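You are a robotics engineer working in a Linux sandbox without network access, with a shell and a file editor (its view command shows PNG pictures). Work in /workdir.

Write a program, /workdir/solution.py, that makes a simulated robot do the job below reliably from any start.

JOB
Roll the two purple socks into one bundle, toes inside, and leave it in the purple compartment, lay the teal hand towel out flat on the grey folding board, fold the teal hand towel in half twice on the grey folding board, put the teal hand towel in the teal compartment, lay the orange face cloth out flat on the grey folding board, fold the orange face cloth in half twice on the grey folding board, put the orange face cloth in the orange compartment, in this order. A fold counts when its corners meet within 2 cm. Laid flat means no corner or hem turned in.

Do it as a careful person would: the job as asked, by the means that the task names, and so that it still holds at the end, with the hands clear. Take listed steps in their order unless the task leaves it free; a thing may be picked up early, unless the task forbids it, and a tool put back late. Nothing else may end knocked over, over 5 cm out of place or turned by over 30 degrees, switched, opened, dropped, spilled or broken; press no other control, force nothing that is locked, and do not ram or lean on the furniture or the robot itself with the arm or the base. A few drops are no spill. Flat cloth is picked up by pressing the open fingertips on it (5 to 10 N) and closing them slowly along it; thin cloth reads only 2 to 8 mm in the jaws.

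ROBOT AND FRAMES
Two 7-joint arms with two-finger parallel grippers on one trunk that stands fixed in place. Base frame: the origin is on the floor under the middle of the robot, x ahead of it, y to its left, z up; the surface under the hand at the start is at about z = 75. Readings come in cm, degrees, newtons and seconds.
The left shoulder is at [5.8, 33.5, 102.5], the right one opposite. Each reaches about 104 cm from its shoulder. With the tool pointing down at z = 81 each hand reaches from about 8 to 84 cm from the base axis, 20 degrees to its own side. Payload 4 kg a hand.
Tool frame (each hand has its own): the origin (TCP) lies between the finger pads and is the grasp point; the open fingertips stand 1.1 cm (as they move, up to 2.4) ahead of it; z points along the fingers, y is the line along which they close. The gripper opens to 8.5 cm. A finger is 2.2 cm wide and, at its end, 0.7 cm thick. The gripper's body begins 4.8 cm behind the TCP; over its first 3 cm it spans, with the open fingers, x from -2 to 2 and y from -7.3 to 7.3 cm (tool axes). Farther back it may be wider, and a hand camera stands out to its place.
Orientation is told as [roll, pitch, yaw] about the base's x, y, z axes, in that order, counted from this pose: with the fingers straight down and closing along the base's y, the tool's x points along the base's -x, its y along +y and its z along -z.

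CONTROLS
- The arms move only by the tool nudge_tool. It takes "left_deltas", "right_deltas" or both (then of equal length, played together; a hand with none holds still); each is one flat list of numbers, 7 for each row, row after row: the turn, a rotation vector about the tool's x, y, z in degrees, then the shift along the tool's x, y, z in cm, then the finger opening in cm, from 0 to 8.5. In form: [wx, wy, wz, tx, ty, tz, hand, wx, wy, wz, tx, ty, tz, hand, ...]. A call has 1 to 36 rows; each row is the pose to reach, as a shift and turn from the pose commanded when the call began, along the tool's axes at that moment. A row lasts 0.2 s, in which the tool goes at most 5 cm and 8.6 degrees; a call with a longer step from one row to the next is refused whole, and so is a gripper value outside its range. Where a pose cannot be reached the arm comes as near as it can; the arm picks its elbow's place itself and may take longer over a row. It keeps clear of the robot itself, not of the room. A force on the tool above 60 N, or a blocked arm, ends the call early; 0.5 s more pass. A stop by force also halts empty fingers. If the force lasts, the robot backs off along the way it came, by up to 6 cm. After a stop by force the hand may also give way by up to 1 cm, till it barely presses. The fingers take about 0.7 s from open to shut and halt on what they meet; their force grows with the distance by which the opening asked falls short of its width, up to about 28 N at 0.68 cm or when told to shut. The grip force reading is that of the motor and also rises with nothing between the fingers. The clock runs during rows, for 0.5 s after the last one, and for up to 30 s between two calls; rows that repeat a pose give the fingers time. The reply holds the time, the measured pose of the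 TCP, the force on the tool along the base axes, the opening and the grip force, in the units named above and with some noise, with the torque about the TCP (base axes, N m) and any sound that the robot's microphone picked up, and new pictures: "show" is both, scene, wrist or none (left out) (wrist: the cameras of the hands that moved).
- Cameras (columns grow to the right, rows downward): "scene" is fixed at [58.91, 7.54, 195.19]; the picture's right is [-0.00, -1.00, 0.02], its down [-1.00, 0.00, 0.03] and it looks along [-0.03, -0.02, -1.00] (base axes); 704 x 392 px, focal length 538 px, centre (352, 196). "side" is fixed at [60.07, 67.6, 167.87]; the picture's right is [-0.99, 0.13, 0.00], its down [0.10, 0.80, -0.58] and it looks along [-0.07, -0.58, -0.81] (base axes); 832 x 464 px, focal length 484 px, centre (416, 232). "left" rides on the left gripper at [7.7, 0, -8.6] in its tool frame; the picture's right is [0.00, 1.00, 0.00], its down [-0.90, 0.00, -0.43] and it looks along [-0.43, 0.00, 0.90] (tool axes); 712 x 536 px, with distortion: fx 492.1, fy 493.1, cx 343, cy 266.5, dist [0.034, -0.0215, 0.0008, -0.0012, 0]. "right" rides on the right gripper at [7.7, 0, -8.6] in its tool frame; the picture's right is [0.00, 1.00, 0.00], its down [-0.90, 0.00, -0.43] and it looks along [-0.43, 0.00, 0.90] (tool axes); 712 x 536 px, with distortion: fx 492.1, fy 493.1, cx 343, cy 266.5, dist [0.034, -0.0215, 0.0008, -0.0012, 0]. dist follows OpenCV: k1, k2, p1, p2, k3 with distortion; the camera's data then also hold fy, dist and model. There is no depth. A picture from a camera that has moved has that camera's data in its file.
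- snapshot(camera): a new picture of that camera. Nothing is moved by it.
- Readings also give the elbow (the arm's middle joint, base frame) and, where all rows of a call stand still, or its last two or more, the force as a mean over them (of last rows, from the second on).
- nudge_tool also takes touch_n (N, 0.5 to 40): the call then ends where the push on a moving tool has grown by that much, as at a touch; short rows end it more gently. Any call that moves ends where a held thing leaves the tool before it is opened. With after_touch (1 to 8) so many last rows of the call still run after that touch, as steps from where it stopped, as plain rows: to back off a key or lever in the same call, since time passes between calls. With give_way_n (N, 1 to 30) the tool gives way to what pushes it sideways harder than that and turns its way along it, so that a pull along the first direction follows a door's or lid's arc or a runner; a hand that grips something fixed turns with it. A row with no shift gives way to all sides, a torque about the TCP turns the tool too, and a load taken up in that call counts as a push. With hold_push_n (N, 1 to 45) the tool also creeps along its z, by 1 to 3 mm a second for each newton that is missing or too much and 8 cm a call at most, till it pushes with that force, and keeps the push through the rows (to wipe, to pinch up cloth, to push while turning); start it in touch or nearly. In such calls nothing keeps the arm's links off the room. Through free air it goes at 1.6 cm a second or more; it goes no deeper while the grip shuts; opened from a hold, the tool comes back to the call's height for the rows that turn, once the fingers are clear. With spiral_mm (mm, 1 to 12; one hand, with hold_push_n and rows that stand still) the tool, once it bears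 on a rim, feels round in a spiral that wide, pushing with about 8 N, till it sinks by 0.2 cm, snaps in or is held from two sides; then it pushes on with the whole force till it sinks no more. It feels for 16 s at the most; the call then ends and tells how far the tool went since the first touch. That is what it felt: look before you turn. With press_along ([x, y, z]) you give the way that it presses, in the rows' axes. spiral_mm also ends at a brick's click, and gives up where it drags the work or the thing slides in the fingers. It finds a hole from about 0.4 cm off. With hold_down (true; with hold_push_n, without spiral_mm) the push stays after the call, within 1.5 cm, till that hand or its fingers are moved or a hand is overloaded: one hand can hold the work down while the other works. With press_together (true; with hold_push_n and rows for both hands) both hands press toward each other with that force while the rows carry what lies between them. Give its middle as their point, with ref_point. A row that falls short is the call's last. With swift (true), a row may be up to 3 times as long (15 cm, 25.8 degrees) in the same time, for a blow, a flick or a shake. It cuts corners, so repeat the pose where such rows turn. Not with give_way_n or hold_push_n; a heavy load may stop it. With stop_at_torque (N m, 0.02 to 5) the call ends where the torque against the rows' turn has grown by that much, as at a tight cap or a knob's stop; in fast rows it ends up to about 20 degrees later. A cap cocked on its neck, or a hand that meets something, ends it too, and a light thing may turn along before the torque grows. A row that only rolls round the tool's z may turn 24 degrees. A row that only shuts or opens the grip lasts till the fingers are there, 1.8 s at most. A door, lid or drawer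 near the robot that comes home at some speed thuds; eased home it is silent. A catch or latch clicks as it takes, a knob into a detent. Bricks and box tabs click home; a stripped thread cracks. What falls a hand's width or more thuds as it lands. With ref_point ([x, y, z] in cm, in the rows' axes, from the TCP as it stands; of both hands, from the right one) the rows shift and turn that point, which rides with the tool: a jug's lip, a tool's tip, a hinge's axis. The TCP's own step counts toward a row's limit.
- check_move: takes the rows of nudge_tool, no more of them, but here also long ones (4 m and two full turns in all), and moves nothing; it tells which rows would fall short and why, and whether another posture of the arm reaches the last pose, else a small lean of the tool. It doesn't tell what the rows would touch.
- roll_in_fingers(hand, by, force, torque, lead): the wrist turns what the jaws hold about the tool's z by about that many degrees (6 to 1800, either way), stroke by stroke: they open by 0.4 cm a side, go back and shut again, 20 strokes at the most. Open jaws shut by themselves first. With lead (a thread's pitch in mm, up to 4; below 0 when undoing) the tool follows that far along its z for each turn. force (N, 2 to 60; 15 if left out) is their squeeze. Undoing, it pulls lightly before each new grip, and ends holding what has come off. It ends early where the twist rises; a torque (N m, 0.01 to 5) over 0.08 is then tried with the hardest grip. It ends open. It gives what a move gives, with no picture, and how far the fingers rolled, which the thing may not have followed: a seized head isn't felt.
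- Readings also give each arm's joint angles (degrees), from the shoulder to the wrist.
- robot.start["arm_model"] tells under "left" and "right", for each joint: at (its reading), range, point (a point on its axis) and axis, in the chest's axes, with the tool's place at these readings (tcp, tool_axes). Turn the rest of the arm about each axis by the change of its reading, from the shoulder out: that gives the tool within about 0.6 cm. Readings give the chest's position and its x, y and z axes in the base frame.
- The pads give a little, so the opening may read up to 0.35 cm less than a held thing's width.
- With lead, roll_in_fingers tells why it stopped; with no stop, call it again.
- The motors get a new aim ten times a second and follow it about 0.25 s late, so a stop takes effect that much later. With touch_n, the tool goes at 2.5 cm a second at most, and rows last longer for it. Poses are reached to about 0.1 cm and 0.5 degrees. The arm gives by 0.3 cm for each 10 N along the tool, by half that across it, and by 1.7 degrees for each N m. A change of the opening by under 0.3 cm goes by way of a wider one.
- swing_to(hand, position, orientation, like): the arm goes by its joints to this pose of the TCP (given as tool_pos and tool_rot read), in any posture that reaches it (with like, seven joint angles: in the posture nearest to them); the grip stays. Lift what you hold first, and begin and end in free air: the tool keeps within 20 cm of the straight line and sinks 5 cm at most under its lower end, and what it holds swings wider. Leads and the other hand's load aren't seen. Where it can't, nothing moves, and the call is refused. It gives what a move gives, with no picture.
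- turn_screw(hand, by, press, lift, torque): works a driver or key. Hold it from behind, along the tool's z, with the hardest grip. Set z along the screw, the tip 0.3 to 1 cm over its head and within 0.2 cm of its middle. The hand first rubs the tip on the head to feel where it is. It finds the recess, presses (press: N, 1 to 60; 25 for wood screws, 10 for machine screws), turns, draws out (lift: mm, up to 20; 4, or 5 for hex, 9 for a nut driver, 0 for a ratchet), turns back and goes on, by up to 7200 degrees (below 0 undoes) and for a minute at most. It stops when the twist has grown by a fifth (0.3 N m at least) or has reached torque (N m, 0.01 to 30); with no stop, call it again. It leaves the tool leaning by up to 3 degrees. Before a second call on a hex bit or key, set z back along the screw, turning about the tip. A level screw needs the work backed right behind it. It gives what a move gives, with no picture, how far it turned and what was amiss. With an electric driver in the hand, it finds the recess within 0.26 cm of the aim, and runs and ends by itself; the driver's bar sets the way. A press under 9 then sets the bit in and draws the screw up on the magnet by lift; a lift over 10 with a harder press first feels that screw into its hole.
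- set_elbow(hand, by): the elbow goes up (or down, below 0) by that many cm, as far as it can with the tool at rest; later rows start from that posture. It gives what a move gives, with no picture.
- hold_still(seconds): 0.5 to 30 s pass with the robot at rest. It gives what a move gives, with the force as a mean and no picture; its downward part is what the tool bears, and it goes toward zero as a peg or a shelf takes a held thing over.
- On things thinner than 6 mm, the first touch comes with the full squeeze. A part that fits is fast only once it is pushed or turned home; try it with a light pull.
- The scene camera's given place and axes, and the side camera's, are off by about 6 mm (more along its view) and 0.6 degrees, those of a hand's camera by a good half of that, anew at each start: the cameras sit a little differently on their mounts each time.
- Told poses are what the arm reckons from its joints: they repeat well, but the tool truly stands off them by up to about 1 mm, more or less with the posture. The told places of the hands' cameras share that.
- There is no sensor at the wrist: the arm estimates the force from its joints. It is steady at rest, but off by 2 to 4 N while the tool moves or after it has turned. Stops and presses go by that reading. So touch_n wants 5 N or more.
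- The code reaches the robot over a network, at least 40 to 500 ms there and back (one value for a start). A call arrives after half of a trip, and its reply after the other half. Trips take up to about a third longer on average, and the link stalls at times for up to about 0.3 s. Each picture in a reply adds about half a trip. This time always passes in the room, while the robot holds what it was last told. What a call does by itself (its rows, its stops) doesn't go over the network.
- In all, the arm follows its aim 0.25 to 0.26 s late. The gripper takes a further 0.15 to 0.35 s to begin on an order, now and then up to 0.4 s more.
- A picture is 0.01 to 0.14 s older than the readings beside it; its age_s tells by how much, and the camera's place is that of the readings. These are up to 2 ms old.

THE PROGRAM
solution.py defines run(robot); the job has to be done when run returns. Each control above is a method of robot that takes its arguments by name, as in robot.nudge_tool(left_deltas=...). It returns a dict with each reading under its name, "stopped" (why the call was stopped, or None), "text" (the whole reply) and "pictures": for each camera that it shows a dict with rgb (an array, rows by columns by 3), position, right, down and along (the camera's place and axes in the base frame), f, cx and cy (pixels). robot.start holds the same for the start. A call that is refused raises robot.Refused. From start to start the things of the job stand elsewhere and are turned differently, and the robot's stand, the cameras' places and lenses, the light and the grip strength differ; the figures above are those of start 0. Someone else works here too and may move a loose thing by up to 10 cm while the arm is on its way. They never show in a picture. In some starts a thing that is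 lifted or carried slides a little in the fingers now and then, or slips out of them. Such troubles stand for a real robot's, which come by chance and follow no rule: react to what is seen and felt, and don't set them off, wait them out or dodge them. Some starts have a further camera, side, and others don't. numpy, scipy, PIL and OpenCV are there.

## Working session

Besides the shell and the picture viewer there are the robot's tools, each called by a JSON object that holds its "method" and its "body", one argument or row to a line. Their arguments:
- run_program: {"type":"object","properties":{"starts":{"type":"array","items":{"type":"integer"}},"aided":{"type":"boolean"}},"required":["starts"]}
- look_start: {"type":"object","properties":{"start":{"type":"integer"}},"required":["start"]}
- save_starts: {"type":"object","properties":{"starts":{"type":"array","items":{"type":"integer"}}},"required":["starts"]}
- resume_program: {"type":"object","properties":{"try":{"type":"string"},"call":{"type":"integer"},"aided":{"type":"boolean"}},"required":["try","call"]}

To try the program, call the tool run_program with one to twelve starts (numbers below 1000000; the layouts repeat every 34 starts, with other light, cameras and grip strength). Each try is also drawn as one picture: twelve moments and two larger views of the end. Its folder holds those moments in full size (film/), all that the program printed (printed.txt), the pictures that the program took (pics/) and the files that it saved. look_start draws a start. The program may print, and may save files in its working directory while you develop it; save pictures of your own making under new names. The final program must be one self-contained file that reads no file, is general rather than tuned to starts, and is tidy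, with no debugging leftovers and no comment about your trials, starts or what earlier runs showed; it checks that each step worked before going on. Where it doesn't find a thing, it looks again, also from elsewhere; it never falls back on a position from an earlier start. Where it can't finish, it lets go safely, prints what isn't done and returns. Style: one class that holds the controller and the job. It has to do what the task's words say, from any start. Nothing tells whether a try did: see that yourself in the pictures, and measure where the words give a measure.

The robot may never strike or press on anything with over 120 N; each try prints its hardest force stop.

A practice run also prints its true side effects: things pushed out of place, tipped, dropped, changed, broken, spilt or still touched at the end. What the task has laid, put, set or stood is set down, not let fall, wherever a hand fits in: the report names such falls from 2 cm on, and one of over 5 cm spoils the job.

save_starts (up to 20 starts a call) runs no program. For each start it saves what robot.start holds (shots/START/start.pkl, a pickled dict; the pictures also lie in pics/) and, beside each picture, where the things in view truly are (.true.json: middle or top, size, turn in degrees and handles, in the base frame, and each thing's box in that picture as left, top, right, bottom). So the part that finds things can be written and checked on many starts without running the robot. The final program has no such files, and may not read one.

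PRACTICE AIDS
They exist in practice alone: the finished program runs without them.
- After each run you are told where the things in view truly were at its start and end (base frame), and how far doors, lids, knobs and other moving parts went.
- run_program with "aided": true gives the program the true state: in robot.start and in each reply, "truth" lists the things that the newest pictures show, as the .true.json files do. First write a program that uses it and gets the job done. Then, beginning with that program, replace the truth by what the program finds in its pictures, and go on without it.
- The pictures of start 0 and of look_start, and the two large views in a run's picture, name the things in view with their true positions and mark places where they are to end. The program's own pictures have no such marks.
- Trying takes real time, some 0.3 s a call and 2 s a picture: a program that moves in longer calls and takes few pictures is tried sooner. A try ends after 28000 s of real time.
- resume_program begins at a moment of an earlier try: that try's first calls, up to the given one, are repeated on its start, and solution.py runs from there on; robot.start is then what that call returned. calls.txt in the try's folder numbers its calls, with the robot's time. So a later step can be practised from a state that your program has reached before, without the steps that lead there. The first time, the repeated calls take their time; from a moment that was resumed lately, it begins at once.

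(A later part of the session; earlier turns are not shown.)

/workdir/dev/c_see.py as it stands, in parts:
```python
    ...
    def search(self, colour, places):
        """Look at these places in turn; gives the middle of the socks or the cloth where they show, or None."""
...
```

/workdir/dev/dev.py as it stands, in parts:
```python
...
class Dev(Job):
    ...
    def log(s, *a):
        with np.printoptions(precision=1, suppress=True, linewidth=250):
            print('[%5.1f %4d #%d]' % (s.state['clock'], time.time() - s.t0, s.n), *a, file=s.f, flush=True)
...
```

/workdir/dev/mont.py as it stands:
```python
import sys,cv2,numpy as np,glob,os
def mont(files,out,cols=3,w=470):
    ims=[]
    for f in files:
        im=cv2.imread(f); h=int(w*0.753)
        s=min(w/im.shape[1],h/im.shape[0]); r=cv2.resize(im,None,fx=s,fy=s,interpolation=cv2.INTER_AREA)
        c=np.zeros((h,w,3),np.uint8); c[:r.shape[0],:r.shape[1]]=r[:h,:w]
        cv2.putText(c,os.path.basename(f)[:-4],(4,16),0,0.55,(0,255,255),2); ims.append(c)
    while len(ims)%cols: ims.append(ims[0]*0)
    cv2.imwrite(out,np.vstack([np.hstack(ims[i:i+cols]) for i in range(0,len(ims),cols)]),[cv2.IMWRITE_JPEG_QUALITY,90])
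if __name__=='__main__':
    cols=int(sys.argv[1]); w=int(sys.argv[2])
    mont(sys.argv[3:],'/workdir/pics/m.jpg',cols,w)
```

```bash
cd /workdir/dev; python3 ana19.py 013 f2; for r in 011 012; do for d in /workdir/runs/${r}_start*; do python3 - $d <<'E'
import sys,json,re
d=sys.argv[1]; Ls=[x for x in open(d+'/log.txt') if ' . nudge' in x]
for r in map(json.loads,open(d+'/data.jsonl')):
    if r['tag']=='stroke' and r['stage']=='f2':
        c=[x for x in Ls if int(re.search(r'#(\d+)',x)[1])>r['n']][:5]; c=[x for x in c if 'hold_push' in x]
        if c: m=re.search(r'\d [lr] \[([^\]]*)\] F \[([^\]]*)\]',c[0]); print('z%.1fF%s'%(float(m[1].split()[2])-2.4,m[2].split()[2]),end=' ')
E
done; echo; done
```

```text
z1.9 F 0>1.3 F 2 bk L2.7 t 2.1 b 0.0 | z1.9 F 2>1.4 F 1 bk L2.8 t 1.5 b 0.1 | z1.8 F 2>1.5 F 2 bk L2.6 t 0.6 b 0.0 | z1.9 F 0>1.5 F 2 bk L1.7 t 0.0 b 0.0
z1.9 F 0>1.5 F 2 sd L3.1 t 2.5 b 0.2 | z1.9 F 0>1.5 F 3 sd L1.8 t 0.5 b 0.1 | z1.9 F 1>1.5 F 1 bk L2.5 t 2.1 b 0.2 | z1.9 F 1>1.6 F 0 bk L2.3 t 0.9 b 0.0
z1.9 F 2>1.6 F 1 fw L2.3 t 0.3 b 0.0 | z1.9 F 2>1.6 F 2 bk L2.4 t 1.0 b 0.0 | z1.9 F 3>1.6 F 2 sd L1.6 t 0.2 b 0.0 | z2.0 F 0>1.6 F 2 bk L1.4 t 0.3 b 0.0
z1.9 F 3>1.7 F 2 sd L2.0 t 0.0 b 0.0 | z1.9 F 2>1.8 F 2 bk L1.7 t 0.0 b 0.0 | z1.9 F 2>1.9 F 1 bk L1.2 t 0.4 b 0.0 | z1.9 F 3>1.9 F 1 bk L2.3 t 0.6 b 0.1
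z0.6F2 z1.0F2 z1.1F2 z1.4F2 z1.3F3 z1.6F1 z1.5F1 z1.1F2 z1.3F3 z1.4F3 z1.7F1 z1.5F3 z1.6F2 z1.8F2 z1.5F1 z1.2F4 z1.2F5 z1.2F1 z1.4F4 z1.6F1 z1.6F1 z1.4F2 z1.7F3 z1.5F3 z1.6F0 z1.7F2 z1.9F1 z1.9F0 z1.2F2 z1.5F2 z1.5F2 z1.7F3 
z1.5F3 z1.9F2 z1.4F2 z1.2F3 z1.7F2 z1.8F2 z1.6F1 z2.1F3 
```

```bash
cd /workdir/dev; R=/workdir/runs/014_start79; n=$(grep -n "MOVED" $R/log.txt | sed -n 2p | cut -d: -f1); sed -n "$((n-22)),$((n+9))p" $R/log.txt | sed 's/ j [-0-9,]*//g; s/  */ /g' | cut -c1-200; ls $R | grep "^d0[23]" | tr '\n' ' '
```

```text
[484.9 2716 #158] . nudge 7 l [-12.7 16.1 9.5] F [-2 1 1] o3.60 7 r [-12.7 -15. 9.3] F [ 2 1 -3] o3.64
[487.2 2723 #159] . nudge swift,show 7 l [-2. 21.2 27.8] F [-2 2 0] o8.53 7 r [ -2. -21.2 28. ] F [0 1 0] o8.53
[487.2 2723 #159] TRUE look d28 [[-2.7, 16.2, 0.3], [-11.9, 19.2, 0.6], [-9.0, -10.9, 0.3], [-11.0, -19.3, 3.1]] open 0.41 top 5.1
[487.2 2723 #159] NOTE sides [37.2 3. 35.4 12.7] 375.86000000000007 [ 91.7 134. 147.5 87.8] [-15.3 18.2 -12.3 -18.9 -9.4 -18.6 -2.8 16.1]
[487.2 2723 #159] pair [-11.4 -19.5] 0.75 True [-2.8 15.9] 0.87 False False
[487.2 2723 #159] TRUE pair d28 [[-2.7, 16.2, 0.3], [-11.9, 19.2, 0.6], [-9.0, -10.9, 0.3], [-11.0, -19.3, 3.1]] open 0.41 top 5.1
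[490.2 2728 #160] . nudge swift,show 7 l [-6.2 14.2 9.7] F [-1 2 1] o4.84 7 r [-11. -15.7 9.7] F [2 0 1] o4.84
[492.5 2733 #161] . nudge 4 l [-6.3 14.1 3.1] F [0 0 3] o4.84 4 r [-11.1 -15.7 3.1] F [2 0 2] o4.88
[497.3 2762 #162] . nudge hold_push_n,show 13 l [-6.5 13.8 3. ] F [-3 4 7] o0.72 13 r [-11.2 -15.3 3.6] F [-5 -2 9] o1.20
[499.8 2777 #163] . nudge 4 l [-6.4 13.7 5.6] F [-1 2 -2] o0.68 4 r [-11. -15.3 6. ] F [1 1 0] o0.84
[503.1 2793 #164] . nudge 11 l [ 3.3 14.5 38.1] F [-3 2 1] o0.64 11 r [ 3.3 -13.3 38.2] F [ 2 1 -1] o0.76
[505.6 2807 #165] . nudge touch_n 19 l [ 3.3 16.7 38. ] F [ 0 -4 -1] o0.64 19 r [ 3.2 -15.6 38.2] F [-2 1 1] o0.76
[505.6 2807 #165] ! stopped in row 8 (left hand): the force on the tool changed by as much as was asked; the commanded pose now lies on the row's line, as far along as the tool got
[505.6 2807 #165] NOTE span 30.957837780521363
[510.5 2833 #166] . nudge 20 l [-10.5 16.1 3.8] F [ 7 -2 7] o0.64 20 r [-10.6 -15. 3.8] F [ 3 -3 8] o0.80
[512.7 2844 #167] . nudge 7 l [-12.6 16.2 9.3] F [ 4 0 -2] o3.64 7 r [-12.6 -15.1 9.4] F [-1 0 1] o3.60
[515.0 2854 #168] . nudge swift,show 7 l [-2. 21.3 27.9] F [ 0 -1 -1] o8.53 7 r [ -2. -21.2 27.9] F [-1 0 -1] o8.48
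[515.0 2854 #168] TRUE look d29 [[-5.8, -3.3, 0.9], [1.7, -5.6, 0.3], [-5.2, -23.0, 8.9], [2.8, -24.7, 27.5]] open 0.28 top 28.8
[515.0 2854 #168] NOTE sides [ 4.1 19.7 2.5 20.3] 108.94000000000003 [147.4 160.7 53.6 101.8] [-10. -5.1 -10.9 -9. 7.3 -16.6 8.2 -14.2]
[515.0 2854 #168] pair [ -8.9 -11.6] 0.56 True [ 8.1 -14.6] 0.59 False False
[515.0 2854 #168] TRUE pair d29 [[-5.8, -3.3, 0.9], [1.7, -5.6, 0.3], [-5.2, -23.0, 8.9], [2.8, -24.7, 27.5]] open 0.28 top 28.8
[519.1 2869 #169] . nudge swift,show 9 l [-10.6 -7.4 9.9] F [ 2 -2 1] o4.76 9 r [ 4. -15.2 9.6] F [-3 -1 4] o4.84
[519.1 2870 #169] MOVED
[519.1 2870 #169] TRUE moved d30 [[-5.9, -3.3, 0.9], [1.7, -5.6, 0.3], [-5.8, -22.3, 2.9], [7.7, -14.1, 8.2]] open 0.3 top 9.8
[519.1 2870 #169] PINCH FAILED
[520.9 2875 #170] . nudge 1 l [-10.6 -7.4 9.9] F [ 2 -1 1] o4.76 1 r [ 4. -15.2 9.6] F [-3 -1 4] o4.84
[524.0 2886 #171] . nudge 7 l [-10.7 -7.4 15.9] F [ 1 -2 0] o4.48 7 r [ 4. -15.2 15.6] F [-3 -1 2] o4.48
[527.2 2899 #172] . nudge swift,show 9 l [-2.1 21.3 27.9] F [ 1 -3 1] o8.53 9 r [ -2. -21.1 27.9] F [ 0 -2 0] o8.48
[527.2 2899 #172] TRUE look d33 [[-5.6, -3.4, 0.8], [1.5, -5.5, 0.3], [-6.6, -23.9, 10.3], [2.1, -24.8, 27.2]] open 0.28 top 28.9
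[527.2 2899 #172] NOTE sides [ 6.4 18.9 0.6 21. ] 115.16000000000003 [142.4 79.7 54.1 63.9] [-10.1 -5.1 -10.3 -11.5 7.9 -16.5 7.9 -15.9]
[527.2 2899 #172] pair [-10. -11.8] 0.68 True [ 7.9 -16.3] 0.89 False False
[527.2 2899 #172] TRUE pair d33 [[-5.6, -3.4, 0.8], [1.5, -5.5, 0.3], [-6.6, -23.9, 10.3], [2.1, -24.8, 27.2]] open 0.28 top 28.9
d020_f1look.png d021_f1look.png d022_f2pinched_left.jpg d023_f2at.png d024_flatlook.png d025_flatlook.png d026_flatlook.png d027_flatlook.png d028_flatlook.png d029_flatlook.png d030_flatmoved.png d031_failed_right.jpg d032_failed_left.jpg d033_flatlook.png d034_flatlook.png d035_failed_left.jpg d036_flatlook.png d037_flatmoved.png d038_failed_right.jpg d039_failed_left.jpg 
```

```bash
cd /workdir/dev; R=/workdir/runs/014_start79; python3 mont.py 4 440 $R/d029* $R/d031* $R/d033* $R/d038*; sed -n "/#172\]/,/#186\]/p" $R/log.txt | grep "TRUE look\|MOVED\|FAILED" | cut -c1-140
```

```text
[527.2 2899 #172] TRUE look d33 [[-5.6, -3.4, 0.8], [1.5, -5.5, 0.3], [-6.6, -23.9, 10.3], [2.1, -24.8, 27.2]] open 0.28 top 28.9
[565.8 3128 #181] TRUE look d34 [[-6.0, -6.0, 0.9], [1.0, 0.4, 0.3], [-8.4, -24.4, 12.8], [1.8, -24.5, 27.2]] open 0.32 top 29.7
[577.2 3171 #185] PINCH FAILED
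```

View /workdir/pics/m.jpg

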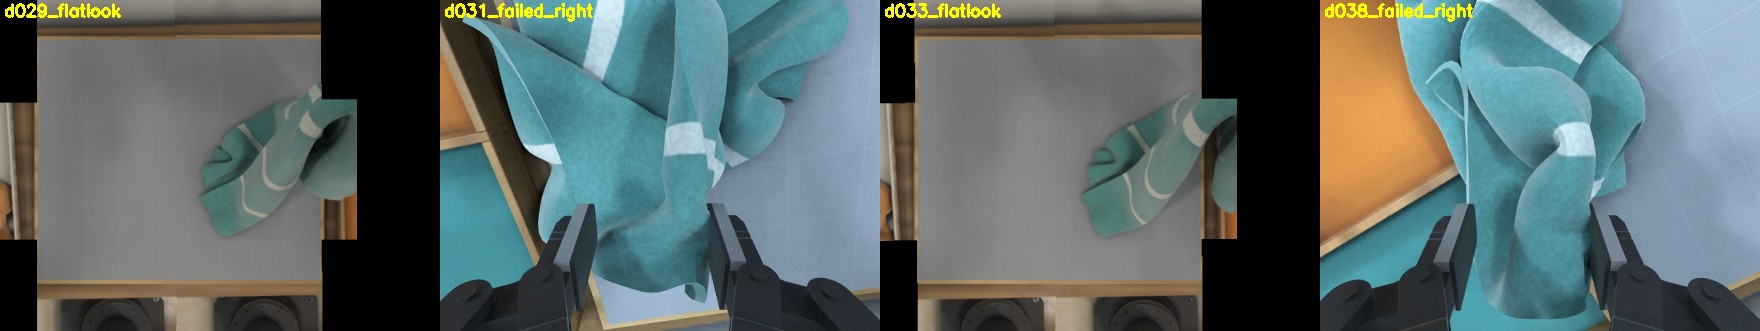

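```bash
cd /workdir/dev; wc -l *.py; cat a_head.py b_arm.py
```

```text
   156 a_head.py
    11 ana.py
    16 ana10.py
    15 ana11.py
    13 ana12.py
    29 ana13.py
    14 ana14.py
    19 ana15.py
    36 ana16.py
    33 ana17.py
    14 ana18.py
    14 ana19.py
    19 ana2.py
    30 ana3.py
    10 ana4.py
    10 ana5.py
    26 ana6.py
    22 ana7.py
    17 ana8.py
    22 ana9.py
   200 b_arm.py
   303 c_see.py
    13 crop.py
    15 crop2.py
    15 crop3.py
   128 d_socks.py
    97 dev.py
    78 e10.py
    36 e11.py
    29 e5.py
    44 e6.py
    34 e7.py
    31 e8.py
   156 e9.py
   208 e_cloth.py
   212 f_fold.py
    45 fake.py
    39 g_job.py
    13 mk_table.py
    13 mont.py
    14 pinches.py
    18 plans.py
    13 plot.py
    15 sheet.py
    19 sheet2.py
    15 show_pk.py
    13 show_top.py
    18 show_top2.py
    26 t_bin.py
    28 t_bin2.py
    17 t_bin3.py
    26 t_choice.py
    25 t_corner.py
    12 t_corner2.py
    18 t_corner3.py
    16 t_end.py
    17 t_fake.py
    17 t_fake2.py
    17 t_fake3.py
    29 t_fake4.py
    27 t_fit.py
    22 t_fit2.py
    52 t_fit3.py
    17 t_half.py
    17 t_half2.py
    27 t_half3.py
    15 t_lean.py
    18 t_pair.py
    11 t_reach.py
    22 t_set.py
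    13 t_spot.py
    17 t_stack.py
    31 t_top.py
    18 t_top2.py
    17 t_top3.py
    15 t_top4.py
    23 t_top5.py
    35 t_top6.py
     1 table.py
    11 truth.py
    43 v1.py
    22 v2.py
  3082 total
"""Roll a pair of socks, fold two cloths and sort all three into their compartments.

All places are in the folding board's frame: the origin on the middle of its top,
u away from the robot, v to the left, z up, in cm.
"""
import re

import cv2
import numpy as np
from scipy import ndimage, optimize
from scipy.spatial.transform import Rotation

HANDS = ('left', 'right')
SIDE = {'left': 1, 'right': -1}
OPEN = 8.5
UP = np.array([0.0, 0.0, 1.0])
DOWN = np.diag([-1.0, 1.0, -1.0])
CAMERA = np.array([7.7, 0.0, -8.6])
CAMERA_AIM = np.array([-0.43, 0.0, 0.903])
POSTURE = (0, 35, -20, 80, 0, 70)

MAT = (18.5, 21.45)
BACK = 19.6
FLOOR = -0.7
CLOTH_SIZE = {'teal': (39.5, 24.5), 'orange': (24.5, 24.5)}
TINT = {'purple': (0.21, 0.34), 'teal': (-0.44, -0.05), 'orange': (0.41, -0.55)}
PALER = {'purple': 0.5, 'teal': 0.36, 'orange': 0.6}
GAP_LIMITS = (1.5, 1.5, 1.6, 1.6, 1.7, 1.7, 1.8, 1.9, 2.0, 2.0)
HAND_HULL = ((0, 5.0, -6, 1.5), (0, -5.0, -6, 1.5), (7.7, 0, -9, 3.5), (0, 0, -14, 5.0), (0, 0, -31, 6.5))

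CELL = 0.1
U, V = np.meshgrid(np.arange(24, -26, -CELL), np.arange(64, -64, -CELL), indexing='ij')
GRID = np.stack([U, V, 0 * U], -1)
ON_MAT = (np.abs(U) < MAT[0] - 0.6) & (np.abs(V) < MAT[1] - 0.6)
AT_BOARD = (np.abs(U) < MAT[0] + 5.5) & (np.abs(V) < MAT[1] + 3)


class GaveUp(Exception):
    pass


def vec(*values):
    return np.array(values, float)


def at(point, z):
    return vec(point[0], point[1], z)


def length(v):
    return float(np.linalg.norm(v))


def unit(v):
    return v / max(length(v), 1e-9)


def way(degrees):
    return vec(np.cos(np.radians(degrees)), np.sin(np.radians(degrees)), 0)


def heading(v):
    return float(np.degrees(np.arctan2(v[1], v[0])))


def wrap(degrees, around=0.0, period=360.0):
    return (degrees - around + period / 2) % period - period / 2 + around


def turn(axis, degrees):
    return Rotation.from_rotvec(unit(axis) * np.radians(degrees)).as_matrix()


def tilt(toward, degrees):
    """The turn that makes downward fingers point toward a heading."""
    return turn(way(toward - 90), degrees)


def attitude(yaw, lean=0.0, toward=0.0):
    return tilt(toward, lean) @ turn(UP, yaw) @ DOWN


def angle_between(a, b):
    return float(np.degrees(Rotation.from_matrix(a.T @ b).magnitude()))


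def tip_ahead(opening):
    return 2.4 - 1.3 * (opening / OPEN) ** 2


def over(tip, axes, opening):
    """The TCP that puts the fingertips' middle over tip and their lowest edge at its height."""
    low = 1.0 * abs(axes[2, 0]) + (opening / 2 + 0.6) * abs(axes[2, 1])
    return tip + low * UP - tip_ahead(opening) * axes[:, 2]


def cell(points):
    """The plan's rows and columns at these points."""
    return tuple(np.clip(np.round((GRID[0, 0, k] - points[..., k]) / CELL).astype(int), 0, U.shape[k] - 1) for k in (0, 1))


def disc(radius):
    size = 2 * round(radius / CELL) + 1
    return cv2.getStructuringElement(cv2.MORPH_ELLIPSE, (size, size))


def morph(mask, how, radius):
    return cv2.morphologyEx(mask.astype('u1'), how, disc(radius)) > 0


def area(mask):
    return float(mask.sum()) * CELL ** 2


def blobs(mask, least):
    """The mask's connected parts of at least that area, holes filled, the largest first."""
    labels, count = ndimage.label(mask)
    sizes = np.bincount(labels.ravel(), minlength=count + 1)[1:] * CELL ** 2
    return [ndimage.binary_fill_holes(labels == k + 1) for k in np.argsort(-sizes) if sizes[k] >= least]


def resample(line, step):
    run = np.r_[0, np.cumsum(np.linalg.norm(np.diff(line, axis=0), axis=1))]
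    return np.stack([np.interp(np.arange(0, run[-1], step), run, column) for column in line.T], -1)


def outline(mask):
    """The mask's rim, anticlockwise, one point a millimetre."""
    rim = max(cv2.findContours(mask.astype('u1'), cv2.RETR_EXTERNAL, cv2.CHAIN_APPROX_NONE)[0], key=len)[:, 0]
    rim = ndimage.gaussian_filter1d(GRID[rim[:, 1], rim[:, 0]], 1.5, axis=0, mode='wrap')
    rim = resample(np.vstack([rim, rim[:1]]), 0.1)
    return rim if np.cross(rim, np.roll(rim, -1, 0))[:, 2].sum() > 0 else rim[::-1]


def box(mask):
    """The corners of a roughly oblong mask: near left, near right, far right, far left."""
    rim = outline(mask)
    yaw = wrap(cv2.minAreaRect(rim[:, :2].astype('f4'))[2], 0, 90)
    return np.array([rim[np.argmax(rim @ way(yaw + a))] + 0.15 * way(yaw + a) for a in (135, 225, 315, 45)])


def within(corners, margin):
    """The part of the plan that lies inside an oblong, by that margin."""
    sides = zip(corners, np.roll(corners, -1, 0))
    return np.min([(GRID - a) @ unit(np.cross(UP, b - a)) for a, b in sides], 0) > margin


def facing(corners, k):
    """The two directions in which an oblong's near corner k faces: toward the robot and to the side."""
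    return np.array([unit(corners[:2].sum(0) - corners[2:].sum(0)), unit(corners[[k, 3 - k]].sum(0) - corners[[1 - k, 2 + k]].sum(0))])


def widest(points):
    return float(np.linalg.norm(points[:, None] - points, axis=-1).max())



class Job:
    def __init__(self, robot):
        self.robot = robot
        self.state = dict(robot.start)
        self.grip = {hand: OPEN for hand in HANDS}
        self.origin, self.axes = np.zeros(3), np.eye(3)
        self.mount = {hand: np.zeros(6) for hand in HANDS}
        self.white = {}
        self.bins = {}
        self.last_held, self.missed = [], []
        self.alarmed = False

    # Arms

    def pos(self, hand):
        return self.axes.T @ (vec(*self.state[hand + '_tool_pos']) - self.origin)

    def rot(self, hand):
        told = Rotation.from_euler('xyz', self.state[hand + '_tool_rot'], degrees=True)
        return self.axes.T @ told.as_matrix() @ DOWN

    def tip(self, hand):
        return self.pos(hand) + tip_ahead(self.grip[hand]) * self.rot(hand)[:, 2]

    def holds(self, hand):
        return self.grip[hand] == 0 and self.state[hand + '_opening'] > 0.09

    def local(self, *point):
        return self.axes.T @ (vec(*point) - self.origin)

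    def shoulder(self, hand):
        return self.local(6.0, 33.5 * SIDE[hand], 102.5)

    def nearer_hand(self, *points):
        return min(HANDS, key=lambda hand: max(length(p - self.shoulder(hand)) for p in points))

    def wrist_yaw(self, hand, yaw, period=360.0):
        """The yaw that equals this one and lies in the middle of what the wrist can turn."""
        middle = 150 if period == 360 else 75
        return wrap(yaw, middle * SIDE[hand] - heading(self.axes[:, 0]), period)

    def reaches(self, hand, point, axes):
        """Whether the arm gets there: elbow up, wrist neither straight nor at its stop, hand clear of the wall."""
        if any(point[0] + axes[0] @ ball[:3] + ball[3] > BACK for ball in HAND_HULL):
            return False
        arm = point - 31.0 * axes[:, 2] - self.shoulder(hand)
        span = length(arm)
        if not 30 < span < 71.5 or length(arm - 42 * UP) < 37:
            return False
        along = arm / span
        rise = unit(UP - along * along[2])
        bend = np.arccos((span ** 2 + 31.4 ** 2 - 42.1 ** 2) / (2 * span * 31.4))
        forearm = along * np.cos(bend) - rise * np.sin(bend)
        beneath = -along * np.sin(bend) - rise * np.cos(bend)
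        return forearm @ axes[:, 2] > -0.3 and beneath @ axes[:, 2] > 0.2

    def fit(self, hand, tip, axes, opening=0.0):
        """A pose with the fingertips at tip, leaning only as far from axes as the arm's reach demands."""
        outward = heading(tip - self.shoulder(hand))
        for lean in range(0, 64, 2):
            leans = [turn(axes[:, 1], s * lean) for s in (1, -1)] + [tilt(outward, s * max(lean - 8, 0)) for s in (1, -1)]
            for option in leans:
                pose = over(tip, option @ axes, opening), option @ axes
                if self.reaches(hand, *pose):
                    return pose
        axes = tilt(outward, 50) @ axes
        return over(tip, axes, opening), axes

    def call(self, name, **args):
        reply = getattr(self.robot, name)(**args)
        self.state.update(reply, pictures=reply.get('pictures') or {})
        return reply

    def move(self, paths, step=4.6, spin=8.2, show=None, retries=3, **options):
        """Take the hands through their waypoints (position, axes, opening; None or nothing keeps one)."""
        now = {h: (self.pos(h), self.rot(h), self.grip[h]) for h in paths}
        base, rows = dict(now), {h: [] for h in paths}
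        for k in range(max(map(len, paths.values()))):
            goal, count = {}, 1
            for h, path in paths.items():
                given = (tuple(path[k]) if k < len(path) else ()) + (None,) * 3
                goal[h] = tuple(old if new is None else new for old, new in zip(now[h], given))
                count = max(count, length(goal[h][0] - now[h][0]) / step, angle_between(now[h][1], goal[h][1]) / spin)
            count = int(np.ceil(count - 1e-6))
            for h in paths:
                (p0, r0, g0), (p1, r1, g1) = now[h], goal[h]
                swing = Rotation.from_matrix(r0.T @ r1).as_rotvec()
                for f in np.arange(1, count + 1) / count:
                    rows[h].append((p0 + f * (p1 - p0), r0 @ Rotation.from_rotvec(f * swing).as_matrix(), g0 + f * (g1 - g0)))
            now = goal
        total, first = len(next(iter(rows.values()))), 0
        while first < total:
            last = first + 1
            while last < min(total, first + 36) and all(angle_between(base[h][1], rows[h][last][1]) < 170 for h in paths):
                last += 1
            args = dict(options, show=show) if show and last == total else dict(options)
            for h in paths:
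                p0, r0, _ = base[h]
                flat = []
                for p, r, g in rows[h][first:last]:
                    flat += [*Rotation.from_matrix(r0.T @ r).as_rotvec(degrees=True), *(r0.T @ (p - p0)), np.clip(g, 0, OPEN)]
                args[h + '_deltas'] = [round(float(x), 4) for x in flat]
                base[h] = rows[h][last - 1]
                self.grip[h] = base[h][2]
            try:
                stopped = self.call('nudge_tool', **args)['stopped']
            except self.robot.Refused:
                self.call('hold_still', seconds=0.5)
                return False
            if stopped:
                row = re.search(r'row (\d+)', stopped)
                done = min(first + int(row.group(1)), last) - 1 if row else first
                for h in paths:
                    self.grip[h] = rows[h][done][2]
                if 'left the tool' not in stopped or not retries:
                    return False
                rest = {h: rows[h][done:] for h in paths}
                if 'hold_push_n' in options:
                    rest = {h: [(at(p, self.pos(h)[2]), r, g) for p, r, g in rest[h]] for h in paths}
                return self.move(rest, step * 1.02, spin * 1.02, show, retries - 1, **options)
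            if any(length(self.pos(h) - base[h][0]) > 2.5 for h in paths):
                return False
            first = last
        return True

    def swing(self, hand, point, axes):
        """Go by the joints to a pose, in the posture that leaves the arm the most room."""
        world = self.axes @ axes
        yaw = wrap(heading(world[:, 1]) - 90, 150 * SIDE[hand])
        try:
            self.call('swing_to', hand=hand, position=(self.axes @ point + self.origin).tolist(),
                      orientation=Rotation.from_matrix(world @ DOWN).as_euler('xyz', degrees=True).tolist(),
                      like=[*POSTURE, 150 - yaw * SIDE[hand]])
        except self.robot.Refused:
            return False
        return True

    def wound_up(self, hand):
        joints = self.state[hand + '_joint angles']
        yaw = wrap(heading((self.axes @ self.rot(hand))[:, 1]) - 90, 150 * SIDE[hand])
        return (abs(joints[2] - POSTURE[2]) > 55 or abs(joints[4]) > 80 or joints[5] < 0
                or abs(joints[6] + yaw * SIDE[hand] - 150) > 130)

    def travel(self, poses, clear=11.0, show=None):
        """Bring empty hands to these poses (position, axes, opening), passing well above the table."""
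        paths = {}
        for h, (point, axes, opening) in poses.items():
            here, held = self.pos(h), self.rot(h)
            start, end = at(here, max(here[2], clear)), at(point, max(point[2], clear))
            yaws = [self.wrist_yaw(h, heading(r[:, 1]) - 90) for r in (held, axes)]
            half = (yaws[1] - yaws[0]) / 2
            one, other = turn(UP, half) @ held, turn(UP, -half) @ axes
            upright = Rotation.from_matrix([one, other]).mean().as_matrix()
            aim = unit(held[:, 2] + axes[:, 2])
            normal = np.cross(upright[:, 2], aim)
            midway = turn(normal + 1e-9, np.degrees(np.arcsin(min(length(normal), 1)))) @ upright
            paths[h] = [(start,), ((start + end) / 2, midway, opening), (end, axes), (point,), ()]
        arrived = self.move(paths, step=9, spin=17, swift=True, show=show)
        astray = [h for h in poses if self.wound_up(h) or length(self.pos(h) - poses[h][0]) > 1
                  or angle_between(self.rot(h), poses[h][1]) > 4]
        if astray or not arrived:
            for h in astray:
                if self.pos(h)[2] < clear + 4:
                    self.move({h: [(at(self.pos(h), clear + 4),)]})
                self.swing(h, at(poses[h][0], max(poses[h][0][2], clear + 4)), poses[h][1])
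            arrived = self.move({h: [poses[h], ()] for h in poses}, show=show)
        return arrived

    def pinch(self, grips, watch=None, push=7.5):
        """Press the open fingertips on cloth and close them; grips: tip, axes, opening and a shift while closing.

        With watch (colour, mask) it first looks whether the thing still lies as it was seen, unless it has just been seen anew.
        """
        poses = {h: self.fit(h, tip, axes, width) for h, (tip, axes, width, _) in grips.items()}
        watch = None if self.alarmed else watch
        if not self.travel({h: (p + 7 * UP, r, grips[h][2]) for h, (p, r) in poses.items()}, show='wrist' if watch else None):
            return False
        self.alarmed = bool(watch) and self.moved(list(grips), *watch)
        if self.alarmed:
            return False
        if not self.move({h: [(p + 2 * UP,), (p + 0.9 * UP,), (p + 0.3 * UP,)] for h, (p, r) in poses.items()}, step=3):
            return False
        paths = {}
        for h, (_, _, width, shift) in grips.items():
            shift = shift if length(shift) else 0.35 * poses[h][1][:, 0]
            closing = [(self.pos(h) + f * shift, None, (1 - f) * width) for f in np.arange(1, 8) / 7]
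            paths[h] = [()] * 4 + closing + [()] * 2
        self.move(paths, hold_push_n=push, show='wrist')
        return all(self.holds(h) for h in grips)

    def let_go(self, hands, width=3.0, shift=0 * UP, away=0 * UP):
        """Open while shifting, slide off and rise."""
        paths = {}
        for h in hands:
            p = self.pos(h) + shift
            paths[h] = [(p - shift / 2, None, width / 2), (p, None, width), (), (), (p + away + 0.6 * UP,), (p + 1.2 * away + 3 * UP,),
                        (p + 1.2 * away + 6 * UP,)]
        self.move(paths, step=3)
```

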